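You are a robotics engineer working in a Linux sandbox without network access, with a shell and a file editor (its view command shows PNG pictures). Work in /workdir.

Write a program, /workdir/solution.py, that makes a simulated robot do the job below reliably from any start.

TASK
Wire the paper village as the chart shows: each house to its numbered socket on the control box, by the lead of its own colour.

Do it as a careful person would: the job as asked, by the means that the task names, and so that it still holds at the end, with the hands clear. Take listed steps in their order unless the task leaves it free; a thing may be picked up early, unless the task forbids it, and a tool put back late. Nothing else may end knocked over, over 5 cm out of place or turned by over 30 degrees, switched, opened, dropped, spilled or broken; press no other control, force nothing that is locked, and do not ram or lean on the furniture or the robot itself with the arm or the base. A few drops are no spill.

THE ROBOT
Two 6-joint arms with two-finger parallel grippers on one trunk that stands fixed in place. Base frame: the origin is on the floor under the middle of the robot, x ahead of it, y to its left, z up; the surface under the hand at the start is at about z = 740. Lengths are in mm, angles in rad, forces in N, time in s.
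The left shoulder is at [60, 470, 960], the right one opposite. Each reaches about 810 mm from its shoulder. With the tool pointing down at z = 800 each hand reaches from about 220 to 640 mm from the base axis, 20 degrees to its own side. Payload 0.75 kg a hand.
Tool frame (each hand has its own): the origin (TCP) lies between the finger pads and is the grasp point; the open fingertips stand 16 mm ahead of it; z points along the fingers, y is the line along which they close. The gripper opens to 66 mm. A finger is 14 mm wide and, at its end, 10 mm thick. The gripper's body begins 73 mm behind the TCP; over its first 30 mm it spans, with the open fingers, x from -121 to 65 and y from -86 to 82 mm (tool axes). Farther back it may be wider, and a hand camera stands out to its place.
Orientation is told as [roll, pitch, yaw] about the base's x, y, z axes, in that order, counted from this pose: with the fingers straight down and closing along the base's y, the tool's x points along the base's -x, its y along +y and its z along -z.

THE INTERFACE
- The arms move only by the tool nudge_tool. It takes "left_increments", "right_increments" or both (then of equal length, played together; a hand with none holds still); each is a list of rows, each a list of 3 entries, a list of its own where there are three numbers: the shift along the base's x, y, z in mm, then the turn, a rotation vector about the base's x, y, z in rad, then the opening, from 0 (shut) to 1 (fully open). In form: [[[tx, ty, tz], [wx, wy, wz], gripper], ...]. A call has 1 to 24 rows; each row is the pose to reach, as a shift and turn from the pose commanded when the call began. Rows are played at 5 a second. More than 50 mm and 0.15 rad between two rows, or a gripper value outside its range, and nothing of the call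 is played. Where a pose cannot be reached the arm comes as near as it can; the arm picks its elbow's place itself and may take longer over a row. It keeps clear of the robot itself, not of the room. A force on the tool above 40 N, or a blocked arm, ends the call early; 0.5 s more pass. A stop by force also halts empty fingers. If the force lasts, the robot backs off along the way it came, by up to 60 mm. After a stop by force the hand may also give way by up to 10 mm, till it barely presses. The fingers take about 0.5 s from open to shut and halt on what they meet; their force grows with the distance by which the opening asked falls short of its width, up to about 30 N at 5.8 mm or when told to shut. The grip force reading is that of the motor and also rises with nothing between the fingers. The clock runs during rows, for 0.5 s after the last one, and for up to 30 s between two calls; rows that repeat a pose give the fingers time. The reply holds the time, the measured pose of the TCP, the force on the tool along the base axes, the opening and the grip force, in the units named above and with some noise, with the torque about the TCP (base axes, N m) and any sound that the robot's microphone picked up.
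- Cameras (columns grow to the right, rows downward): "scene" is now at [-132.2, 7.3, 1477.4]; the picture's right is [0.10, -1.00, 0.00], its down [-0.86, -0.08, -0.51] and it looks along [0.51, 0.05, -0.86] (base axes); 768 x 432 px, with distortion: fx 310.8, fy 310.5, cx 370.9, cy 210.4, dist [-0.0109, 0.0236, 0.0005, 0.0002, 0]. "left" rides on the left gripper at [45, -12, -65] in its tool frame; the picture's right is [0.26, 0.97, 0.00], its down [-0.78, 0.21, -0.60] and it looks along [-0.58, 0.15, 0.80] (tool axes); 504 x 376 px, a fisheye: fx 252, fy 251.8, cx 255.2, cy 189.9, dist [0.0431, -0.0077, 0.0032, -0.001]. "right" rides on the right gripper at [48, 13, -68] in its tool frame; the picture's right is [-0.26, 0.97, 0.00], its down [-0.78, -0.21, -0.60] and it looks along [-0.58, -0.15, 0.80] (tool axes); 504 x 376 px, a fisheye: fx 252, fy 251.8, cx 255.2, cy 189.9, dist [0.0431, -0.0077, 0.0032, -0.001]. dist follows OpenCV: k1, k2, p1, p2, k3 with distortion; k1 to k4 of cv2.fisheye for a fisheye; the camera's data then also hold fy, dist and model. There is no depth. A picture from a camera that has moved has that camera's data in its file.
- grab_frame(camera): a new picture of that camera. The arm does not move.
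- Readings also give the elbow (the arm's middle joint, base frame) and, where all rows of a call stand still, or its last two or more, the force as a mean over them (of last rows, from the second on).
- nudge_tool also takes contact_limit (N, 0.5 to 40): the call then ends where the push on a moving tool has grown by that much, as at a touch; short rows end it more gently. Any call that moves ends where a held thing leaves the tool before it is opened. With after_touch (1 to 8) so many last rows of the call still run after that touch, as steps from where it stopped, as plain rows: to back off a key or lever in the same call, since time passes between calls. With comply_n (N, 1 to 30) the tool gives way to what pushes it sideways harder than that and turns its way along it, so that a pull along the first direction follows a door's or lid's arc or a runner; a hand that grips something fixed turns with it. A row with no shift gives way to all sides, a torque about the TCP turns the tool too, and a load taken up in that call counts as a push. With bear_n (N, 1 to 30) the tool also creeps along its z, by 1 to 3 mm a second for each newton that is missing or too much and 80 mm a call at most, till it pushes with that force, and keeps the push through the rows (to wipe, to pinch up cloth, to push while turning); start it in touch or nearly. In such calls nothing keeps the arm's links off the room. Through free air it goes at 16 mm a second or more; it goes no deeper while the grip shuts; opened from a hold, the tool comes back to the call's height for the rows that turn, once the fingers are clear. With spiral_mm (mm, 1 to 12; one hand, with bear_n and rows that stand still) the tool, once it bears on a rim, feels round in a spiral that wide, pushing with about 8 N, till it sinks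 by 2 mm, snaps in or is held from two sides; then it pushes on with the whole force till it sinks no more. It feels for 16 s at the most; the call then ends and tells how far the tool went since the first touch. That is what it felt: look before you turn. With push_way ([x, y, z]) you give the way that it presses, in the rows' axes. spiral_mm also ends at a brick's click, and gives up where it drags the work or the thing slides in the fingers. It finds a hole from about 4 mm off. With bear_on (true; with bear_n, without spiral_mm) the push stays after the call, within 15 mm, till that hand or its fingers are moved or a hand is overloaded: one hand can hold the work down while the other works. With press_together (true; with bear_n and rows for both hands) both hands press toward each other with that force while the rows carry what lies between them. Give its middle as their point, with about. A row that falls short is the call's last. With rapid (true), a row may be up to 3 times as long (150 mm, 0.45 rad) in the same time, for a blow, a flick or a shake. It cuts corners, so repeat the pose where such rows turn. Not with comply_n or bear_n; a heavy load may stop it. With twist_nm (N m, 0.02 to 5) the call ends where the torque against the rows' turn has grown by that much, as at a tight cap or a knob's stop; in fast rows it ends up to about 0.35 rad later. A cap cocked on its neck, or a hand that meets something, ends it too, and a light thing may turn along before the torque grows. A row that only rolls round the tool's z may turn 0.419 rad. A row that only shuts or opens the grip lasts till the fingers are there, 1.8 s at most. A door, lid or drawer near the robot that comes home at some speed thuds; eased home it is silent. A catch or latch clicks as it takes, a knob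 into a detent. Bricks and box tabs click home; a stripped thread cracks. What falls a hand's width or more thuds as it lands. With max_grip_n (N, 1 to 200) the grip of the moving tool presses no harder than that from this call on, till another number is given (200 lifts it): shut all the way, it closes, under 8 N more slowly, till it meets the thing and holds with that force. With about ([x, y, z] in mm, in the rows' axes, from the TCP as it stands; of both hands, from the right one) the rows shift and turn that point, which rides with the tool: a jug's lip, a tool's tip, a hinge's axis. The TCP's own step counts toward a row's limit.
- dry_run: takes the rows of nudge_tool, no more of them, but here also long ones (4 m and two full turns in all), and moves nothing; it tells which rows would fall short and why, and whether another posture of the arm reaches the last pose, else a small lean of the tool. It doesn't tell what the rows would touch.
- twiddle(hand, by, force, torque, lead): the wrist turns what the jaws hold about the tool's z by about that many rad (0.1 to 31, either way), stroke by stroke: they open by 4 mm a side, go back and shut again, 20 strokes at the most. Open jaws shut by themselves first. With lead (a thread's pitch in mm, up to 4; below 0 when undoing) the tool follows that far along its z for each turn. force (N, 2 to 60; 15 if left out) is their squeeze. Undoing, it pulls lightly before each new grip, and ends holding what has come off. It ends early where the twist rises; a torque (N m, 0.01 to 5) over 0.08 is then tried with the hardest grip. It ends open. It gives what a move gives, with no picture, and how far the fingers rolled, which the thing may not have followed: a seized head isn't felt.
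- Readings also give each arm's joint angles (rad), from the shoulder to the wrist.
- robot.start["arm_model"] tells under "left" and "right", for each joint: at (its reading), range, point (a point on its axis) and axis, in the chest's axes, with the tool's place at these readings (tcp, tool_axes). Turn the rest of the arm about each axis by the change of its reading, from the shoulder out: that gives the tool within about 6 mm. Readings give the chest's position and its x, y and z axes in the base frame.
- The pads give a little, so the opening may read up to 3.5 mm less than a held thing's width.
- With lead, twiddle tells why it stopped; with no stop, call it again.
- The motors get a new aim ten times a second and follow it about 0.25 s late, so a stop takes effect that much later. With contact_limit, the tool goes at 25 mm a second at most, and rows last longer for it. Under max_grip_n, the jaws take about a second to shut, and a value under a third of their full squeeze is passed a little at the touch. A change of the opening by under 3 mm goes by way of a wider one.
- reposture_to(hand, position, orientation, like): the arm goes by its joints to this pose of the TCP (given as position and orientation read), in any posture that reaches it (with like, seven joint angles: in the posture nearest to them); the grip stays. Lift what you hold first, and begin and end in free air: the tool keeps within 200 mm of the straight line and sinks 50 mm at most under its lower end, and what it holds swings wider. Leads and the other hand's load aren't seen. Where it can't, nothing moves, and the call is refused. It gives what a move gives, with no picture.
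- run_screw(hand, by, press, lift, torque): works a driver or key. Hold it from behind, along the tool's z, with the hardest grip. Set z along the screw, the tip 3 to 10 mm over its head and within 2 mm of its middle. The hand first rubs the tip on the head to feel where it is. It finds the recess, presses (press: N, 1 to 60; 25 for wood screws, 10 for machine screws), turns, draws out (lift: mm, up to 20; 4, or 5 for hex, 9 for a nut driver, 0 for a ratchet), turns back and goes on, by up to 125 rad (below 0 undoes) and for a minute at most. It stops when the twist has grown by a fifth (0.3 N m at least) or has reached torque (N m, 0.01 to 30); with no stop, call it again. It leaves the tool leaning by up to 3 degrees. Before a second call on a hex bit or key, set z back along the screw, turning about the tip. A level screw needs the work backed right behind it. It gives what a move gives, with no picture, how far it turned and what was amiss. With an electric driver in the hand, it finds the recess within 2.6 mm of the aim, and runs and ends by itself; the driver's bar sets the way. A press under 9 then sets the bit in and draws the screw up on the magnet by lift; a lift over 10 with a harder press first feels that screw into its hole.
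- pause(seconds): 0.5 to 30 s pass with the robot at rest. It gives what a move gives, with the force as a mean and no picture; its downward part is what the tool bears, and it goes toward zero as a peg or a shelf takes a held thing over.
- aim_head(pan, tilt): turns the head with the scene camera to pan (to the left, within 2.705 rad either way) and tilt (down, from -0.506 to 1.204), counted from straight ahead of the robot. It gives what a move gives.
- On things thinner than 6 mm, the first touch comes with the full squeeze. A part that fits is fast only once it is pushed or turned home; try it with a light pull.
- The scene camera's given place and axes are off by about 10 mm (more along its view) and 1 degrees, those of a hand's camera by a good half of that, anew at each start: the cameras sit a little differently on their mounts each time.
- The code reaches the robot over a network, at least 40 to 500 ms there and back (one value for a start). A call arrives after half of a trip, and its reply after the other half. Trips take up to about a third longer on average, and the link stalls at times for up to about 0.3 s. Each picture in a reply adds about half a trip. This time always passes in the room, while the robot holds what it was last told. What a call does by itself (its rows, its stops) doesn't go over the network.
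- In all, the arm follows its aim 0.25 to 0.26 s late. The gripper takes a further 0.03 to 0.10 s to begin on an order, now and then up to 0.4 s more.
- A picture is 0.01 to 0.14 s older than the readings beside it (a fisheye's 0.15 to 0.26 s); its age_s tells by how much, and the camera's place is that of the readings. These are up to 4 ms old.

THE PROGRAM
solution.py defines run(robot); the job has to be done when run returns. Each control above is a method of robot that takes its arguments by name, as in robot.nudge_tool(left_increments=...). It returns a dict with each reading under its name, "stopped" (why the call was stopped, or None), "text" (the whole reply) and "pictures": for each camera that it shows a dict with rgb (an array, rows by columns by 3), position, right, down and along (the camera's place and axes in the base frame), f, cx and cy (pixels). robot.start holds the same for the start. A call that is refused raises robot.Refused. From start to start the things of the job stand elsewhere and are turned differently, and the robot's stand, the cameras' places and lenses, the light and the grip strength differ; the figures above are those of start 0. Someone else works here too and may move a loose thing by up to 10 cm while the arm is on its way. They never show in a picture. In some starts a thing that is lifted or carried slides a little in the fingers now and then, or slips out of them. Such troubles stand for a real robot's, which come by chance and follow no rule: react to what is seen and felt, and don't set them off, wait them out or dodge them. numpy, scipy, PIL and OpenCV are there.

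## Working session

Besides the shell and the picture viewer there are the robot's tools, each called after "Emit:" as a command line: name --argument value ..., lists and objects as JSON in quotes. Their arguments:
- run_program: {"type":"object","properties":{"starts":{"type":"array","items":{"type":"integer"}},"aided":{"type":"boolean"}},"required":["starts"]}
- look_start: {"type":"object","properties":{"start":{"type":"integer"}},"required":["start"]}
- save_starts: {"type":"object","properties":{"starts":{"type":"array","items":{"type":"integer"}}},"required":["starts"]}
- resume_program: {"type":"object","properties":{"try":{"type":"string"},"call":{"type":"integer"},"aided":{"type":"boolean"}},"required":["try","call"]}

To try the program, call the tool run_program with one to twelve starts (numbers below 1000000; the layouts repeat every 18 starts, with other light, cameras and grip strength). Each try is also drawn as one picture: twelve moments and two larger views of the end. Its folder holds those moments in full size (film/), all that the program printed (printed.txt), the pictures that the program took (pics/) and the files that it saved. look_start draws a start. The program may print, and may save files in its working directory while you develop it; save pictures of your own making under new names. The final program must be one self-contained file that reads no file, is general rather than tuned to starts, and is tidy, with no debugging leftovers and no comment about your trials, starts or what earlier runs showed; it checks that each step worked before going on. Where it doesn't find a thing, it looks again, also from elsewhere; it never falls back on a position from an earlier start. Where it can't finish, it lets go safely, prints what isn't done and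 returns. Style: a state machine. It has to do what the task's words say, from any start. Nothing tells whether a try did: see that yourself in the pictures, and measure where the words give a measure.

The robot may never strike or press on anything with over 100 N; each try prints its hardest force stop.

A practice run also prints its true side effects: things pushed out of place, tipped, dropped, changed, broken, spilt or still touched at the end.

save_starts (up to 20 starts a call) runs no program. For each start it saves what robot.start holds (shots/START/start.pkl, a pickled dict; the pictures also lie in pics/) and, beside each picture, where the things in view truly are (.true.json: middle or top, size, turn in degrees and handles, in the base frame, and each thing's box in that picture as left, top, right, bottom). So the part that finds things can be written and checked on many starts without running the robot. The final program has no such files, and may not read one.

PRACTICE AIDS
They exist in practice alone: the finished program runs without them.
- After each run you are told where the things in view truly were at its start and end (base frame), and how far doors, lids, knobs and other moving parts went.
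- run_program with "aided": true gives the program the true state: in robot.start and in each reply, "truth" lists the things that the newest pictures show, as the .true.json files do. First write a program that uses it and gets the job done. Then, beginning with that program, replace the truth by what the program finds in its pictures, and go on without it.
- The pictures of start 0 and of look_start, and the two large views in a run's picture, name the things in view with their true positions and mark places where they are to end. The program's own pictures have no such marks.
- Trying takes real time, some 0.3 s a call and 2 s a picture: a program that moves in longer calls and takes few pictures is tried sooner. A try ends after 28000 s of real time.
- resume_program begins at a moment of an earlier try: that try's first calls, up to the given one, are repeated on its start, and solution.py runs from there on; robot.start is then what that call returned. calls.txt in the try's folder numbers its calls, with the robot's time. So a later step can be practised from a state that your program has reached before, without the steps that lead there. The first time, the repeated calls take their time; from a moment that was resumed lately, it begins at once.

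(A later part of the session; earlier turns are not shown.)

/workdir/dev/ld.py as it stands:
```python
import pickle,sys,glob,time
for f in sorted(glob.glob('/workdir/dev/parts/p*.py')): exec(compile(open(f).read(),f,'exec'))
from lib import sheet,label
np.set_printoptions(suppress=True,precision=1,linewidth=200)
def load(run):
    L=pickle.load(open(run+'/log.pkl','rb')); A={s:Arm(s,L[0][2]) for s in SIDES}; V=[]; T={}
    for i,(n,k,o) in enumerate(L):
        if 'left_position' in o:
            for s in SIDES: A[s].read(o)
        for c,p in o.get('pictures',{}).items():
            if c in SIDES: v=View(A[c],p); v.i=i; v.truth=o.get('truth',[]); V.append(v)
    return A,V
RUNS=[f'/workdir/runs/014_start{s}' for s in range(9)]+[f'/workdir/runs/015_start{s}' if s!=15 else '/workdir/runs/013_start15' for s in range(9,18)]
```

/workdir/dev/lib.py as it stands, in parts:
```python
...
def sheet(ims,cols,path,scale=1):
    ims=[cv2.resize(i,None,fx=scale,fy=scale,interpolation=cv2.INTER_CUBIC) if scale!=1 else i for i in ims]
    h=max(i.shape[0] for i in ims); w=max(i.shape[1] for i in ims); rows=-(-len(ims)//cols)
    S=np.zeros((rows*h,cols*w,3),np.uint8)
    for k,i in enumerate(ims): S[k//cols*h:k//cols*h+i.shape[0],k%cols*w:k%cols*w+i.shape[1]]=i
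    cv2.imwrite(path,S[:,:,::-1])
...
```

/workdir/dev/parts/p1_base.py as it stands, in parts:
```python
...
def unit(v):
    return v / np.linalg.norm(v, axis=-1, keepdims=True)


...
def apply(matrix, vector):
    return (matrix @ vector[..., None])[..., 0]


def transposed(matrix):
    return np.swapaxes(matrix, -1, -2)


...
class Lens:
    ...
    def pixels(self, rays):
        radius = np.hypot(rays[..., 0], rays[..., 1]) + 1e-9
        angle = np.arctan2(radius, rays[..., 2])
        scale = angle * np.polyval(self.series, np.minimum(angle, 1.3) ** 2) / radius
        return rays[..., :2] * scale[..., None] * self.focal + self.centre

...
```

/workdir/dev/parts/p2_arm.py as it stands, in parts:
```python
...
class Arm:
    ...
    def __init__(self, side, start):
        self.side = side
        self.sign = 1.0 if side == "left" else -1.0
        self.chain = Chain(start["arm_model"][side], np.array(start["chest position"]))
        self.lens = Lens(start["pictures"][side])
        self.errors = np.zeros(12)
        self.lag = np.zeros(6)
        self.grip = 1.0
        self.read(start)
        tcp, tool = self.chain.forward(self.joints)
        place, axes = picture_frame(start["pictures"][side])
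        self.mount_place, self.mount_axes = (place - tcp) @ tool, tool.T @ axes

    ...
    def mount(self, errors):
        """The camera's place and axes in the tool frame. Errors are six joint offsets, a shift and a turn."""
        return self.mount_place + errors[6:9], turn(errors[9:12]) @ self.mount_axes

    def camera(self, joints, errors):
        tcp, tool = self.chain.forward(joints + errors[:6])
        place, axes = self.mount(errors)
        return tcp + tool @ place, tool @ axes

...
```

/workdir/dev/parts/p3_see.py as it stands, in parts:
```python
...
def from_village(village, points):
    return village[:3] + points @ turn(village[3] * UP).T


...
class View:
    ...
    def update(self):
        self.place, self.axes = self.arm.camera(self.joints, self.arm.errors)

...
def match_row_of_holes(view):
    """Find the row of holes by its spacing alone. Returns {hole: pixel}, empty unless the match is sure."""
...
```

View /workdir/dev/v/a.png

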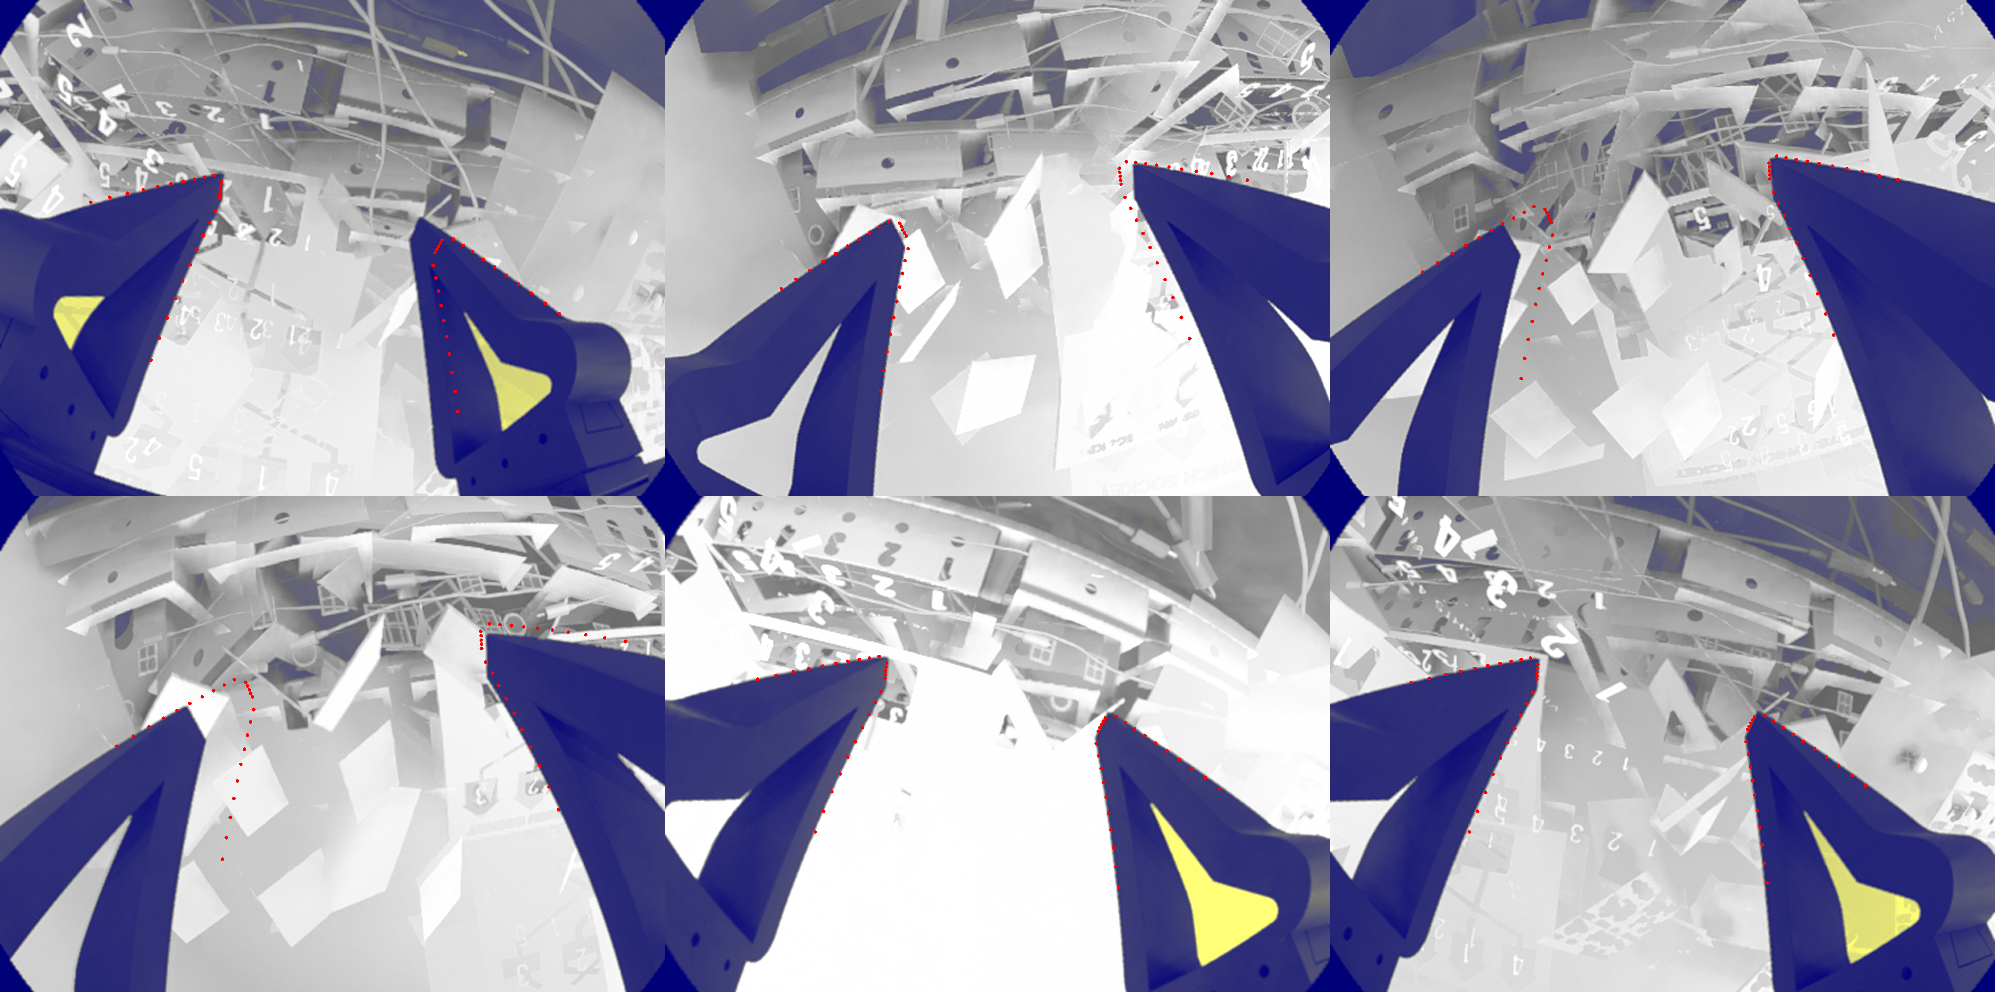

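```bash
cd /workdir/dev; cat > t4.py <<'E'
from ld import *
from scipy.sparse import lil_matrix
def sample(im,px): return ndimage.map_coordinates(im,[px[...,1],px[...,0]],order=1,mode='nearest')
def grid(*axes): return np.stack(np.meshgrid(*axes,indexing='ij'),-1).reshape(-1,len(axes))
def pts(k):
    a,b,c,hw,t,c0=k; P=[];T=[]
    for s in (1,-1):
        for l in np.linspace(48,3,10): P.append([-hw-a*l,s*(33+c0*l),16-l]); T.append(s*np.array([a,0,1]))
        for l in np.linspace(-2.5,2.5,5): P.append([l,s*33,16]); T.append([s,0,0])
        for l in np.linspace(3,36,10): P.append([hw+b*l,s*(33+t+c*l),16-l]); T.append(s*np.array([b,s*c,-1]))
    return np.array(P),np.array(T)
k=np.array([.32,.37,.38,4.5,0,0])
G=[]
for r in RUNS:
    A,V=load(r)
    for s in SIDES: G.append((A[s],np.max([v.rgb.mean(2) for v in V if v.arm.side==s],0)))
def proj(a,e,P):
    pl,ax=a.mount(np.r_[np.zeros(6),e]); return a.lens.pixels((P-pl)@ax)
def normals(a,e,P,T):
    t=unit(proj(a,e,P+.1*T)-proj(a,e,P)); return t[:,::-1]*[1,-1]
def edges(a,g,e,k,w):
    P,T=pts(k); n=normals(a,e,P,T); px=proj(a,e,P); o=np.linspace(-w,w,8*w+1)
    q=px[:,None]+o[:,None]*n[:,None]; g=ndimage.gaussian_filter(g,.7)
    inner,outer=sample(g,q-n[:,None]),sample(g,q+n[:,None])
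    return px+o[((outer-inner)/(outer+inner+100)).argmax(1),None]*n,n
E=[]
for a,g in G:
    P,T=pts(k); n=normals(a,np.zeros(6),P,T); S=grid(*[np.arange(-20,21,1.5)]*3); px=proj(a,np.zeros(6),P-S[:,None]); b=np.log(ndimage.gaussian_filter(g,2)+10)
    sc=np.minimum(sample(b,px+4*n)-sample(b,px-4*n),.7).mean(1); E.append(np.r_[S[sc.argmax()],0,0,0]); print('%.2f'%sc.max(),end=' ')
E=np.array(E)
S=lil_matrix((56*36,6+6*36)); S[:,:6]=1
for i in range(36): S[56*i:56*i+56,6+6*i:12+6*i]=1
for w in (6,4,2):
    D=[edges(a,g,e,k,w) for (a,g),e in zip(G,E)]
    def res(x):
        P,_=pts(np.r_[x[:5],0]); return np.concatenate([np.r_[((proj(a,e,P)-q)*n).sum(1)/.4,e/[6,6,6,.008,.008,.008]] for (a,g),(q,n),e in zip(G,D,x[6:].reshape(-1,6))])
    s=least_squares(res,np.r_[k,E.ravel()],loss='soft_l1',jac_sparsity=S,x_scale=np.r_[.01,.01,.01,1,1,.01,[1,1,1,.01,.01,.01]*36],max_nfev=100)
    k=s.x[:6]; E=s.x[6:].reshape(-1,6); print(); print(np.round(k,3).tolist())
E=E*[1,1,1,57,57,57]; R=s.fun.reshape(36,56)[:,:50]*.4
print(np.c_[E,R.std(1)]); print(E.mean(0),E.std(0)); print(R[0::2].mean(0)); print(R[1::2].mean(0))
E
time python t4.py
```

```text
0.51 0.45 0.43 0.49 0.50 0.43 0.49 0.44 0.45 0.46 0.48 0.45 0.46 0.36 0.43 0.50 0.47 0.49 0.45 0.47 0.44 0.48 0.45 0.45 0.46 0.43 0.51 0.44 0.48 0.45 0.48 0.49 0.42 0.47 0.48 0.49 
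[0.223, 0.317, 0.201, 4.534, -6.861, 0.0]

[0.175, 0.327, 0.107, 5.182, -2.706, 0.0]

[0.172, 0.294, 0.173, 5.308, -1.969, 0.0]
[[  4.9   6.1 -15.4   0.5   0.5   0.7   0.4]
 [ -6.7  -5.2   7.3  -0.8  -0.4  -0.5   0.7]
 [ -1.5   4.4  -0.7   1.2  -0.8   0.1   0.8]
 [ -3.3  -4.9  -2.   -1.7   0.1   0.5   0.3]
 [ -0.6   7.   -0.7   0.2   1.   -0.2   0.5]
 [-12.2   2.6  16.2  -2.3  -1.1  -0.4   0.5]
 [ -3.1   5.4  -2.7   0.4   0.3  -0.6   0.4]
 [ -4.4  -7.6   1.   -1.1  -0.4  -0.3   0.3]
 [-12.6   3.8  10.8   0.5   0.3  -0.6   1.1]
 [-11.3  -3.    5.3  -1.8  -0.9  -0.    0.4]
 [  1.9   7.3   1.2   2.3   0.2   1.9   0.7]
 [ -4.   -1.5   4.2  -0.8  -0.1   0.4   0.6]
 [ -5.4   8.5   2.7   0.7  -0.1   0.3   0.6]
 [-20.2  -2.1  19.9   1.1   1.4   1.2   1.9]
 [ -0.4   0.7   2.    1.2   0.6   0.2   0.6]
 [ -0.1  -4.1  -6.   -1.5   0.8  -0.5   0.4]
 [ -0.5   2.3  -7.8   1.8   0.4  -0.5   0.4]
 [ -4.8  -3.2   2.6  -1.5   0.2  -0.3   0.6]
 [ -7.7   1.3   5.8   1.7  -0.5  -0.2   0.6]
 [ -7.6  -4.9  -0.4  -2.   -0.6   0.1   0.8]
 [ -4.3   1.7  -6.2   1.5  -0.6   0.4   0.5]
 [  2.6  -3.6  -6.1  -1.7   0.4  -0.    0.6]
 [ -8.    6.6  10.2   0.8  -0.7  -0.1   0.4]
 [ -8.6  -4.8  -1.   -1.4  -1.5  -0.4   0.5]
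 [  0.3   6.1  -2.1   2.6  -0.1   3.4   1.2]
 [ -7.   -4.1   1.1  -1.   -2.1  -1.3   1.2]
 [ -0.2   5.2  -0.9   1.6   0.9   0.5   0.6]
 [ -6.   -3.8   2.2  -1.2  -0.3  -0.4   0.6]
 [ -3.3  -0.4 -11.9   1.4  -0.2  -0.2   0.9]
 [ -2.1  -6.   -0.1  -0.9   0.6  -0.3   0.5]
 [ -2.3   3.4  -1.9   1.1  -0.1   0.1   0.4]
 [ -0.7  -3.8  -1.8  -2.    0.9  -1.5   0.9]
 [  2.8   6.8   0.5   0.1  -2.2   3.8   1.5]
 [ -2.9  -5.3   4.3  -0.9   0.1   0.6   0.7]
 [ -1.3   0.5  -6.3   2.2   0.4  -0.1   0.4]
 [ -1.4  -3.5  -2.2  -0.8  -0.1   0.2   0.5]]
[-3.9  0.2  0.6 -0.  -0.1  0.2] [4.9 4.7 6.8 1.4 0.8 1. ]
[-0.1 -0.  -0.   0.  -0.1 -0.1  0.1  0.   0.1 -0.  -0.   0.  -0.1 -0.1 -0.1  1.  -0.1 -0.2 -0.1 -0.1 -0.   0.1  0.1 -0.1 -0.1  0.2  0.1  0.1  0.1  0.1  0.2  0.2  0.2 -0.1 -0.4 -0.1 -0.1 -0.1  0.
 -0.1  1.2 -0.1 -0.   0.1 -0.1 -0.1 -0.   0.3  0.2  0.2]
[ 0.1  0.   0.1  0.1  0.   0.   0.  -0.1 -0.1 -0.3  0.1  0.1 -0.  -0.1  0.   1.9  0.4 -0.1 -0.2 -0.2 -0.   0.2  0.3  0.3 -0.2 -0.3 -0.1 -0.3 -0.3 -0.2  0.   0.1  0.2  0.1  0.3 -0.  -0.1 -0.1 -0.1
 -0.1  0.2 -0.1 -0.1 -0.1  0.  -0.2 -0.   0.1 -0.  -0.3]
real	0m38.102s
user	0m37.197s
sys	0m1.084s
```

```bash
cd /workdir/dev; sed -i 's/k=np.array(\[.32,.37,.38,4.5,0,0\])/k=np.array([.175,.3,.2,4.5,0,0])/; s/pts(np.r_\[x\[:5\],0\])/pts(np.r_[x[:4],0,0])/' t4.py; cat >> t4.py <<'E'
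ims=[]
for i in (0,1,5,13,24,32):
    a,g=G[i]; im=cv2.resize(np.dstack([g,g,g]),None,fx=3,fy=3,interpolation=cv2.INTER_CUBIC).clip(0,255).astype(np.uint8)
    for p in proj(a,s.x[6+6*i:12+6*i],pts(s.x[:6])[0])*3+1.5: cv2.circle(im,tuple(int(x) for x in p),3,(255,0,0),-1)
    ims.append(im[250:950,100:1400])
sheet(ims,2,'v/a.png',.75)
E
python t4.py
```

```text
0.70 0.70 0.68 0.69 0.70 0.65 0.70 0.70 0.68 0.66 0.70 0.70 0.69 0.65 0.68 0.70 0.68 0.69 0.70 0.63 0.68 0.66 0.70 0.68 0.68 0.69 0.70 0.69 0.70 0.70 0.70 0.69 0.66 0.70 0.69 0.69 
[0.172, 0.272, 0.221, 5.061, 0.0, 0.0]

[0.17, 0.266, 0.237, 5.092, 0.0, 0.0]

[0.17, 0.266, 0.238, 5.084, 0.0, 0.0]
[[  4.9   6.4 -15.5   0.6   0.7   0.7   0.3]
 [ -6.5  -5.4   7.4  -0.8  -0.4  -0.7   0.3]
 [ -2.5   4.8  -1.7   1.6   0.   -0.1   0.4]
 [ -2.9  -5.4  -2.1  -1.9   0.1   0.2   0.2]
 [ -0.2   7.6  -0.6   0.4   1.    0.2   0.2]
 [-11.9   1.9  16.1  -2.5  -1.   -1.    0.5]
 [ -2.6   6.1  -2.6   0.6   0.1  -0.3   0.2]
 [ -4.4  -7.6   0.7  -1.1  -0.1  -0.3   0.2]
 [-10.9   5.   11.7   1.1  -1.    0.    0.4]
 [-11.3  -3.3   4.9  -1.9  -0.8  -0.2   0.3]
 [  1.3   5.3   0.6   1.9   0.7   0.7   0.3]
 [ -3.3  -2.5   4.4  -1.   -0.2  -0.2   0.3]
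 [ -5.2   8.3   2.7   0.6  -0.1   0.2   0.4]
 [-16.5  -5.5  22.3  -0.7  -1.7  -0.4   0.7]
 [ -0.1   0.9   2.1   1.3   0.7   0.3   0.3]
 [  0.3  -4.6  -5.8  -1.6   0.8  -0.9   0.3]
 [  0.2   2.8  -7.3   1.8   0.2  -0.1   0.3]
 [ -4.3  -4.    2.6  -1.7   0.1  -0.8   0.2]
 [ -7.6   2.    5.4   1.9  -0.3   0.2   0.3]
 [ -6.6  -4.8   0.3  -2.   -1.2   0.    0.3]
 [ -4.2   2.9  -6.6   1.9  -0.3   1.    0.3]
 [  2.5  -3.7  -6.3  -1.7   0.7  -0.    0.4]
 [ -8.1   6.5   9.7   0.8  -0.4  -0.1   0.4]
 [ -8.4  -5.   -1.3  -1.5  -1.4  -0.5   0.3]
 [ -0.6   2.   -2.8   1.8  -0.1   0.7   0.3]
 [ -8.9  -4.2  -0.9  -1.6  -0.7  -0.5   0.3]
 [ -0.    5.3  -0.9   1.6   1.    0.6   0.2]
 [ -5.5  -4.6   2.2  -1.4  -0.4  -0.9   0.3]
 [ -2.4   0.6 -11.9   1.6  -0.6   0.3   0.4]
 [ -1.7  -6.3  -0.1  -1.    0.6  -0.5   0.2]
 [ -1.8   3.9  -1.8   1.2  -0.2   0.4   0.2]
 [ -0.8  -2.5  -1.9  -1.7   0.8  -0.7   0.2]
 [  0.2   3.4  -7.4   1.6   0.2   0.5   0.3]
 [ -2.5  -5.8   4.6  -1.    0.    0.3   0.3]
 [ -0.7   1.1  -6.1   2.3   0.3   0.3   0.3]
 [ -1.7  -4.1  -2.7  -1.2   0.3   0.1   0.3]]
[-3.7 -0.1  0.3 -0.  -0.1 -0. ] [4.5 4.7 7.2 1.5 0.7 0.5]
[-0.1 -0.   0.1  0.1 -0.   0.   0.1  0.1  0.1  0.1 -0.1 -0.1 -0.  -0.1 -0.2  0.1 -0.1 -0.  -0.  -0.   0.1  0.   0.  -0.   0.1  0.2  0.2  0.1  0.   0.1 -0.   0.  -0.1 -0.2 -0.4 -0.   0.   0.  -0.
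  0.2  0.  -0.1 -0.1 -0.  -0.   0.   0.1 -0.1  0.1  0.1]
[ 0.   0.1  0.1  0.  -0.   0.1  0.  -0.1 -0.1 -0.2  0.1 -0.   0.  -0.1 -0.   0.   0.1  0.1 -0.  -0.1 -0.1 -0.1  0.  -0.  -0.  -0.2 -0.2 -0.2 -0.2 -0.1  0.1  0.1  0.1  0.1  0.2  0.  -0.  -0.  -0.
 -0.   0.   0.   0.   0.  -0.  -0.  -0.1 -0.  -0.   0.1]
```

View /workdir/dev/v/a.png

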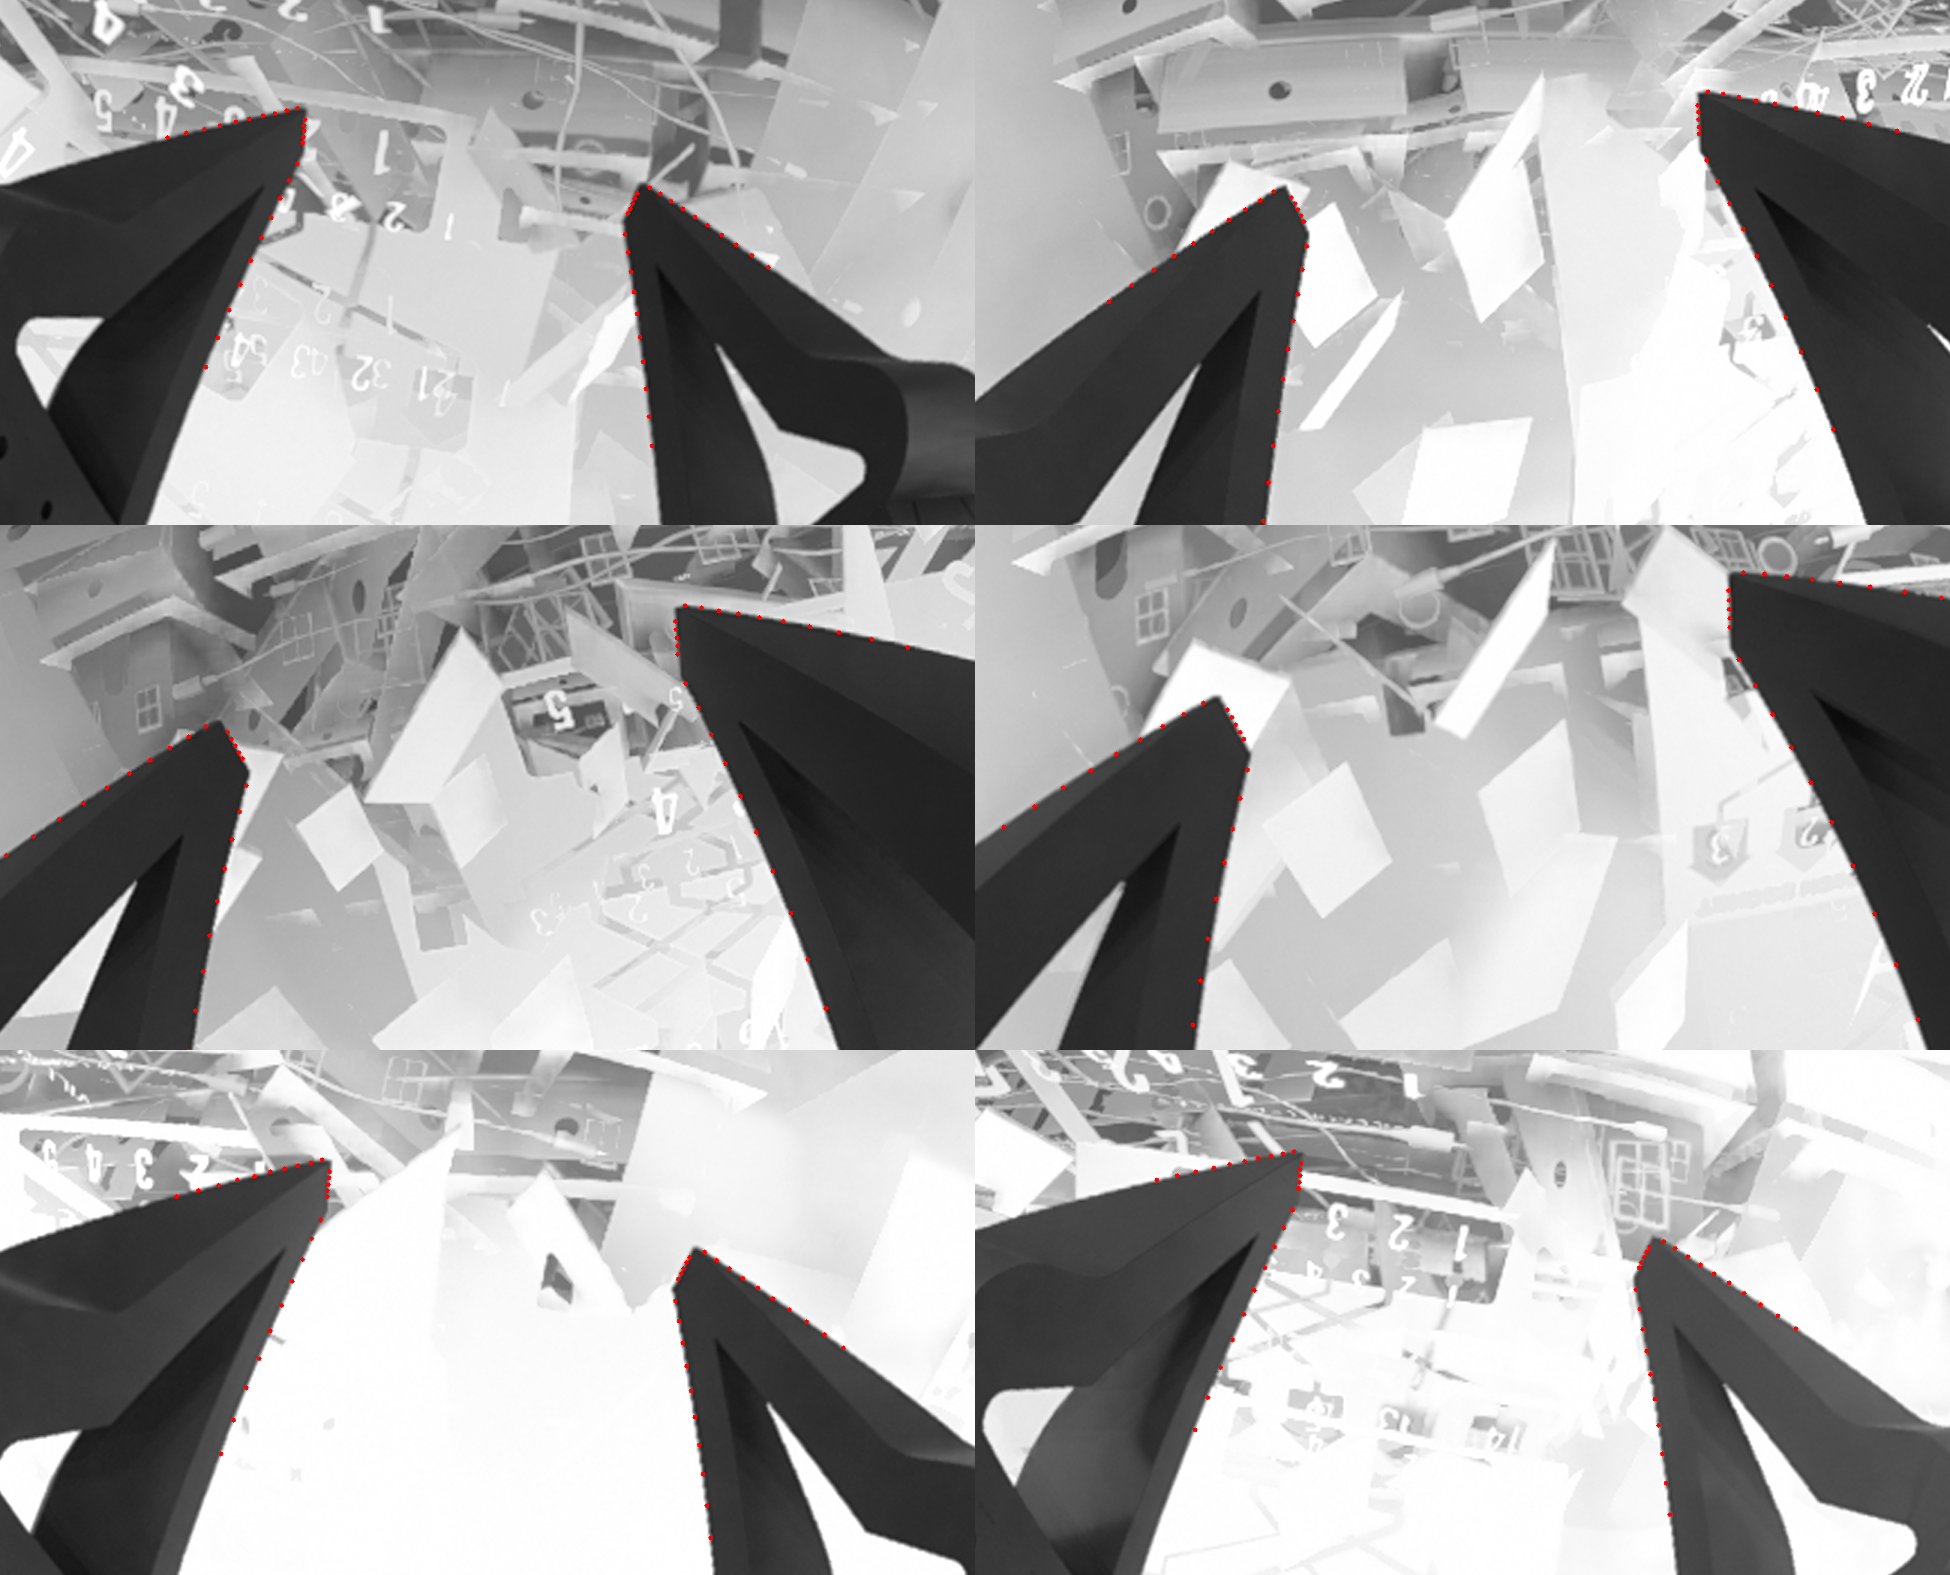

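```bash
cd /workdir/dev; sed -i 's/k=np.array(\[.175,.3,.2,4.5,0,0\])/k=np.array([.17,.27,.24,5,0,0])/; s/pts(np.r_\[x\[:4\],0,0\])/pts(x[:6])/; s/np.arange(-20,21,1.5)/np.arange(-27,28,1.5)/' t4.py; python t4.py | cut -c1-200 | grep -v "^ \[" 
```

```text
0.70 0.70 0.68 0.69 0.70 0.66 0.70 0.70 0.70 0.70 0.70 0.70 0.69 0.66 0.68 0.70 0.68 0.70 0.69 0.67 0.67 0.68 0.70 0.69 0.69 0.69 0.70 0.69 0.70 0.70 0.70 0.70 0.65 0.68 0.69 0.70 
[0.341, 0.217, 0.391, 4.821, 1.819, 0.09]

[0.364, 0.208, 0.418, 4.704, 2.617, 0.1]

[0.366, 0.209, 0.414, 4.686, 2.665, 0.103]
[[  6.4   4.1 -15.2  -0.4   0.2   0.4   0.2]
[-3.5 -0.2  0.9 -0.1 -0.  -0. ] [5.2 3.  7.1 0.3 0.3 0.4]
[ 0.  -0.   0.1  0.1 -0.  -0.   0.   0.1 -0.   0.1  0.1 -0.  -0.1 -0.1 -0.2 -0.1  0.   0.1  0.1  0.1 -0.   0.   0.1 -0.   0.  -0.1 -0.1  0.1  0.1 -0.   0.1 -0.   0.  -0.1 -0.1 -0.1 -0.   0.   0.1
  0.1 -0.  -0.1 -0.   0.   0.1 -0.2  0.  -0.1  0.  -0. ]
[-0.   0.   0.  -0.1  0.1  0.   0.   0.  -0.1 -0.  -0.   0.   0.   0.   0.  -0.1  0.   0.1 -0.1 -0.   0.   0.1 -0.1 -0.  -0.1 -0.   0.  -0.  -0.1  0.1  0.  -0.   0.1  0.  -0.1  0.  -0.   0.  -0.1
 -0.1  0.1  0.1 -0.  -0.  -0.1 -0.1 -0.   0.   0.   0.1]
```

```bash
cd /workdir/dev; cat > parts/p4_cal.py <<'E'


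# ---------------------------------------------------------------- calibration

ERROR_SPREAD = np.array([0.02, 0.02, 0.03, 0.04, 0.04, 0.04, 6.0, 4.0, 8.0, 0.007, 0.007, 0.007])
FINGER_EDGES = np.array([[[-22.3, 37.9, -32.0], [-5.8, 33.3, 13.0]],
                         [[-2.5, 33.0, 16.0], [2.5, 33.0, 16.0]],
                         [[5.3, 36.9, 13.0], [12.2, 50.6, -20.0]]])


def sample(image, pixels):
    return ndimage.map_coordinates(image, [pixels[..., 1], pixels[..., 0]], order=1, mode="nearest")


def grid(*axes):
    return np.stack(np.meshgrid(*axes, indexing="ij"), -1).reshape(-1, len(axes))


def find_fingers(arm, views):
    """The outline of the open fingers: its points in the tool frame, their pixels and the outline's normals."""
    grey = np.max([view.rgb.mean(2) for view in views if view.arm is arm and view.width > 64], axis=0)
    edges = np.concatenate([FINGER_EDGES, FINGER_EDGES[:, ::-1] * [1, -1, 1]])
    points = np.linspace(edges[:, 0], edges[:, 1], 8, axis=1)

    def pixels(shift):
        return arm.lens.pixels((points - arm.mount_place - shift) @ arm.mount_axes)

    normals = unit(np.gradient(pixels(0), axis=1))[..., ::-1] * [1, -1]
    shifts = grid(*[np.arange(-28.0, 29.0, 2.0)] * 3)
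    tried = pixels(shifts[:, None, None])
    coarse = np.log(ndimage.gaussian_filter(grey, 2) + 10)
    contrast = np.minimum(sample(coarse, tried + 4 * normals) - sample(coarse, tried - 4 * normals), 1.0)
    near = tried[contrast.mean((1, 2)).argmax()] + np.linspace(-6, 6, 61)[:, None, None, None] * normals
    fine = ndimage.gaussian_filter(grey, 0.7)
    inner, outer = sample(fine, near - normals), sample(fine, near + normals)
    best = ((outer - inner) / (outer + inner + 100) / (inner + 20)).argmax(0)
    found = np.take_along_axis(near, best[None, ..., None], 0)[0]
    return points.reshape(-1, 3), found.reshape(-1, 2), normals.reshape(-1, 2)


def match_holes(view, village, gate):
    """Pair the dark spots with the holes that are expected within gate pixels of them."""
    holes = from_village(village, HOLES)
    expected = view.pixels(holes)
    size = 7 * view.arm.lens.focal[0] / np.linalg.norm(holes - view.place, axis=1)
    offsets = view.spots[:, :2] - expected[:, None]
    alike = (np.abs(np.log(view.spots[:, 2] / size[:, None])) < 0.4) & (np.linalg.norm(offsets, axis=2) < gate)
    best, best_score = {}, 0.0
    for shift in offsets[alike]:
        gaps = np.where(alike, np.linalg.norm(offsets - shift, axis=2), np.inf)
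        fits = np.clip(1 - gaps.min(1) / (4 + 0.4 * gate), 0, 1)
        score = fits.sum() - np.linalg.norm(shift) / gate
        if score > best_score:
            best_score = score
            best = {hole: view.spots[gaps[hole].argmin(), :2] for hole in np.flatnonzero(fits)}
    return best


def adjust(arms, views, village):
    """Fit the village's place and both arms' errors to the holes and the fingers seen. Returns the village."""
    sightings = []
    for arm in arms:
        seen = [(view.joints, HOLES[hole], pixel)
                for view in views if view.arm is arm for hole, pixel in view.holes.items()]
        sightings.append([np.array(column) for column in zip(*seen)])

    def misfit(values):
        parts = [[(values[2] - TABLE_Z) / 0.5]]
        for arm, errors, seen in zip(arms, values[4:].reshape(-1, 12), sightings):
            parts.append(errors / ERROR_SPREAD)
            if seen:
                joints, holes, pixels = seen
                place, axes = arm.camera(joints, errors)
                rays = apply(transposed(axes), from_village(values[:4], holes) - place)
                parts.append((arm.lens.pixels(rays) - pixels).ravel() / 0.8)
            if arm.fingers:
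                points, pixels, normals = arm.fingers
                place, axes = arm.mount(errors)
                parts.append(((arm.lens.pixels((points - place) @ axes) - pixels) * normals).sum(1) / 0.6)
        return np.concatenate(parts)

    values = np.concatenate([village] + [arm.errors for arm in arms])
    scale = np.concatenate([[5, 5, 5, 0.02]] + [ERROR_SPREAD] * len(arms))
    values = least_squares(misfit, values, loss="soft_l1", f_scale=2.0, x_scale=scale, ftol=1e-5).x
    for arm, errors in zip(arms, values[4:].reshape(-1, 12)):
        arm.errors = errors
    for view in views:
        view.update()
    return values[:4]
E
sed -i 's/^        self.lag = np.zeros(6)/        self.fingers = None\n        self.lag = np.zeros(6)/' parts/p2_arm.py
cat > t5.py <<'E'
from ld import *
def calib(r):
    A,V=load(r); arms=list(A.values())
    for a in arms: a.fingers=find_fingers(a,V)
    for v in V: v.holes=match_row_of_holes(v)
    vil=adjust(arms,V,np.array([490,-30,740,0.]))
    for gate in (40,20,8):
        for v in V: v.holes=match_holes(v,vil,gate)
        vil=adjust(arms,V,vil)
    return A,V,vil
if __name__=='__main__':
  out=[]
  for r in RUNS:
    t=time.time(); A,V,vil=calib(r); out.append((A,V,vil))
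    print(r[-7:],vil*[1,1,1,57.3],'%.1f'%(time.time()-t),' '.join('%d:%.1f'%(len(v.holes),np.sqrt(np.mean([(v.pixels(from_village(vil,HOLES[h]))-p)**2 for h,p in v.holes.items()])) if v.holes else 0) for v in V))
    for a in A.values():
        pl,ax=a.mount(a.errors); P,q,n=a.fingers
        print('      ',a.errors*np.r_[[57.3]*6,1,1,1,[57.3]*3],'%.2f'%np.abs(((a.lens.pixels((P-pl)@ax)-q)*n).sum(1)).mean())
  pickle.dump(out,open('cal.pkl','wb'))
E
python t5.py
```

```text
_start0 [468.5  13.9 739.9   0.6] 2.3 4:0.2 3:0.5 8:0.3 6:0.3 7:0.8 5:0.9 6:0.8 3:0.9 3:1.5 2:2.0 2:0.5 3:0.7 5:0.4 1:0.4
       [ -0.8  -0.8   1.2   2.1  -0.8  -2.4   5.5   3.2 -15.4  -0.8   0.9   0.2] 0.30
       [ 1.4  0.7 -0.5 -2.6 -1.2 -0.2 -7.  -3.2  7.6  0.4  0.4 -0.3] 0.29
_start1 [471.2  11.7 740.    0.3] 2.0 0:0.0 1:0.1 7:0.2 5:0.3 7:0.5 4:0.7 5:0.5 3:0.7 2:0.8 1:1.2 2:0.6 3:0.4 6:0.3 1:0.7
       [-0.7 -0.4  0.8  1.5 -0.5  2.8 -2.6  1.4 -1.4 -0.2  0.4 -0.8] 0.40
       [-0.6  0.1  0.2  1.9 -1.  -0.9 -3.2 -2.7 -1.7 -0.5  0.4  0.6] 0.20
_start2 [468.3 -35.4 740.    1. ] 2.2 1:0.3 5:0.5 6:0.5 6:0.4 7:1.1 3:0.8 4:1.0 2:1.7 2:1.1 0:0.0 1:0.4 2:0.7 5:0.5 2:0.6
       [-0.9 -0.3  0.7  1.3  1.2 -1.3  0.5  4.9  0.  -0.9  1.  -0.4] 0.30
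       [  0.2   0.5  -0.2   0.9  -0.6  -0.5 -13.4   5.9  17.5   0.1   0.1  -0.2] 0.20
_start3 [472.2  14.5 740.3   0.2] 2.2 1:2.6 4:0.3 7:0.6 6:0.6 7:1.5 3:1.7 3:1.5 1:0.7 2:0.5 1:1.3 1:1.7 1:1.1 5:0.6 2:1.5
       [-0.8  0.3 -0.2  1.1  0.2  0.8 -2.6  3.4 -2.3 -0.7  0.4 -0.9] 0.26
       [ 0.3  0.3 -0.   1.  -1.5 -2.4 -4.8 -5.8  0.8 -0.1  0.5  0. ] 0.32
_start4 [464.9  12.6 740.    0.3] 2.1 2:0.4 5:0.6 7:0.3 4:0.6 8:0.9 5:0.9 6:0.7 3:1.0 3:2.1 1:2.6 2:0.8 3:0.8 6:0.5 2:1.0
       [ -0.1  -1.1   1.6   2.1  -1.3   1.3 -12.3   1.7  12.   -0.9   0.3  -0.7] 0.34
       [ -0.3   0.2   0.5   1.6  -0.1  -1.6 -12.9  -0.5   4.8  -0.2   0.6   0.2] 0.21
_start5 [516.6 -47.5 740.5  -1. ] 2.3 3:0.6 3:0.2 8:0.6 7:0.6 5:2.0 6:1.5 3:1.6 2:1.3 2:1.4 2:1.8 3:0.9 4:0.8 5:0.6 2:1.0
       [ 1.4  0.1  0.3 -1.  -2.4  1.3  2.7  2.5  2.2  0.4  0.1  0.2] 0.23
       [-0.1  0.2  0.2 -1.4  2.1  2.4 -2.9  0.6  5.6  0.7 -0.3  0.3] 0.21
_start6 [471.8   8.5 740.2   0.1] 2.3 3:0.6 3:0.4 7:0.3 4:0.5 7:1.0 2:1.2 7:0.6 2:0.4 3:1.6 1:2.1 2:0.5 3:0.7 5:0.6 2:0.9
       [-2.  -0.4  0.7  5.6 -1.1  1.9 -5.2  6.8  2.9 -0.2  0.4 -0.1] 0.31
       [  0.8   0.9  -0.6  -3.2   0.7  -0.4 -17.9  -4.6  22.4  -0.1  -0.2  -0.4] 0.29
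_start7 [470.7  12.4 740.5   0.3] 2.2 0:0.0 3:0.5 7:0.2 6:0.3 8:0.6 3:1.3 4:0.6 1:0.4 2:1.3 1:2.1 4:0.9 3:1.0 6:0.7 1:0.5
       [ 0.1  0.   0.2 -0.1 -0.2  4.6  0.5 -2.7  3.6 -0.7  0.4 -0.3] 0.23
       [ 1.1  0.8 -0.7 -2.1 -0.3  1.7  1.1 -1.6 -4.8 -0.1  0.5 -0.4] 0.28
_start8 [470.  -36.1 740.1   0.6] 2.1 0:0.0 2:0.3 7:0.2 8:0.3 7:0.8 6:0.8 3:1.3 4:0.7 2:1.4 2:1.3 1:0.2 4:0.7 4:0.6 2:0.3
       [ 0.4 -0.2  0.8 -1.6 -0.7  1.   0.8 -1.1 -6.3 -0.1  0.  -0.8] 0.27
       [ 1.8  0.6 -0.4 -3.6 -0.9 -4.9 -4.7 -0.4  3.3  0.2  0.7 -0.1] 0.26
_start9 [474.1   6.9 740.4  -0.1] 1.9 0:0.0 4:0.4 7:0.2 5:0.4 3:0.7 3:1.1 1:1.3 3:0.5 0:0.0 1:2.6 2:0.2 3:0.6 6:0.5 2:0.6
       [-1.   0.2 -0.1  3.4 -1.  -0.5 -8.3 -1.2  6.   0.2  0.3 -0.4] 0.20
       [-0.7  0.4 -0.1  0.5 -0.1 -3.1 -7.6 -2.4  0.3 -0.7 -0.4  0.4] 0.24
start10 [514.9  16.2 740.5   0.9] 2.5 3:0.4 2:0.6 8:0.3 8:0.4 7:1.3 3:1.7 4:0.9 2:0.9 1:1.7 1:2.6 3:2.8 3:0.6 6:0.8 1:0.5
       [ 0.3 -0.3  1.  -1.7  1.3  2.3 -4.6 -0.6 -6.3  0.2  0.1  0.4] 0.21
       [ 2.8  0.8 -0.5 -5.2 -0.3 -1.7  3.8 -0.1 -5.  -0.   0.1  0.6] 0.39
start11 [472.8  15.8 740.    0.7] 2.3 0:0.0 6:0.5 8:0.6 4:0.9 8:1.3 3:1.4 5:1.2 1:0.3 3:1.1 2:1.7 2:0.5 0:0.0 6:0.3 0:0.0
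       [ 0.6 -0.2  0.5 -2.3 -1.   0.3 -9.1  3.9 10.1 -0.8  0.6 -0.6] 0.28
       [ -0.1   0.6  -0.6   2.4  -1.1  -3.7 -10.4  -2.6  -1.9  -0.2   0.3  -0.2] 0.37
start12 [469.6 -88.1 740.3   0.6] 2.3 0:0.0 4:0.4 6:0.4 7:0.6 6:1.0 3:1.3 3:1.2 2:1.0 2:1.3 2:1.9 1:0.7 5:0.8 4:0.6 3:0.8
       [-0.9 -0.3  0.5  1.8  0.1 -2.8 -0.5 -2.6 -1.8 -0.4  0.1 -0.2] 0.30
       [ -0.8   1.1  -0.9   2.1   0.6  -2.7 -10.7  -1.2  -1.3  -0.1   0.6   0.1] 0.27
start13 [465.7   9.6 740.2  -0.3] 2.1 2:0.3 4:0.5 8:0.3 4:0.5 7:0.6 4:1.3 1:0.9 1:1.1 0:0.0 1:2.6 2:0.5 3:0.7 6:0.4 2:0.4
       [ 0.  -0.4  0.9  0.6 -0.3 -0.9  0.8  2.3  0.4  0.1  0.7  0.1] 0.23
       [-1.6 -0.2  0.4  4.2  1.6 -4.6 -6.2 -1.5  2.7  0.2  0.3 -0.2] 0.25
start14 [468.1  11.3 740.4   0. ] 2.2 0:0.0 2:0.7 8:0.2 5:0.5 4:0.8 3:1.2 6:0.7 2:1.1 3:1.1 1:1.2 2:0.6 2:0.9 3:0.4 0:0.0
       [  1.8  -0.1   0.1  -3.4  -0.9   2.2  -3.5  -4.7 -11.4  -0.9   0.1  -0.6] 0.60
       [ 0.1  0.6 -0.5 -0.2  1.   0.6 -1.2 -4.1  0.8  0.1  0.5 -0.1] 0.28
start15 [523.  -36.6 740.4   0.6] 2.0 0:0.0 3:0.2 8:0.2 7:0.4 2:0.3 4:0.4 5:0.2 2:0.4 3:0.5 3:0.7 6:0.2 7:0.2 1:1.5 1:1.7
       [ 0.2  0.1  0.  -1.7  0.5 -2.9 -2.   0.9 -1.  -0.4  0.1 -0.1] 0.18
       [ 0.2  0.  -0.   0.9 -1.3  3.  -0.6  1.  -0.9  0.1  0.8 -0.1] 0.23
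start16 [473.9   7.9 740.4  -0.3] 2.2 4:0.5 3:0.2 8:0.1 5:0.5 5:1.0 3:0.8 5:0.7 3:0.7 0:0.0 1:2.7 1:0.6 2:0.7 5:0.2 2:0.6
       [ 0.3 -0.2  0.7 -0.2 -2.4 -3.7  0.6  0.3 -6.9  0.1  0.2  0.1] 0.46
       [-1.   0.6 -0.5  1.3  0.5 -2.6 -1.7 -4.2  5.5 -0.1 -0.2  0.5] 0.25
start17 [464.6  11.4 740.2   0.4] 2.2 2:3.8 3:0.1 7:0.5 5:0.3 7:0.5 6:0.8 4:0.6 3:0.5 2:1.1 1:0.9 2:0.8 3:0.9 5:0.4 1:0.9
       [-2.6 -0.8  1.   7.3  1.4 -1.  -0.9 -3.6 -4.8 -0.1  0.4 -0.5] 0.23
       [ 0.6  0.1  0.2 -0.8  0.5 -0.8 -1.7 -1.1 -2.1  0.4  0.6  0.6] 0.23
```

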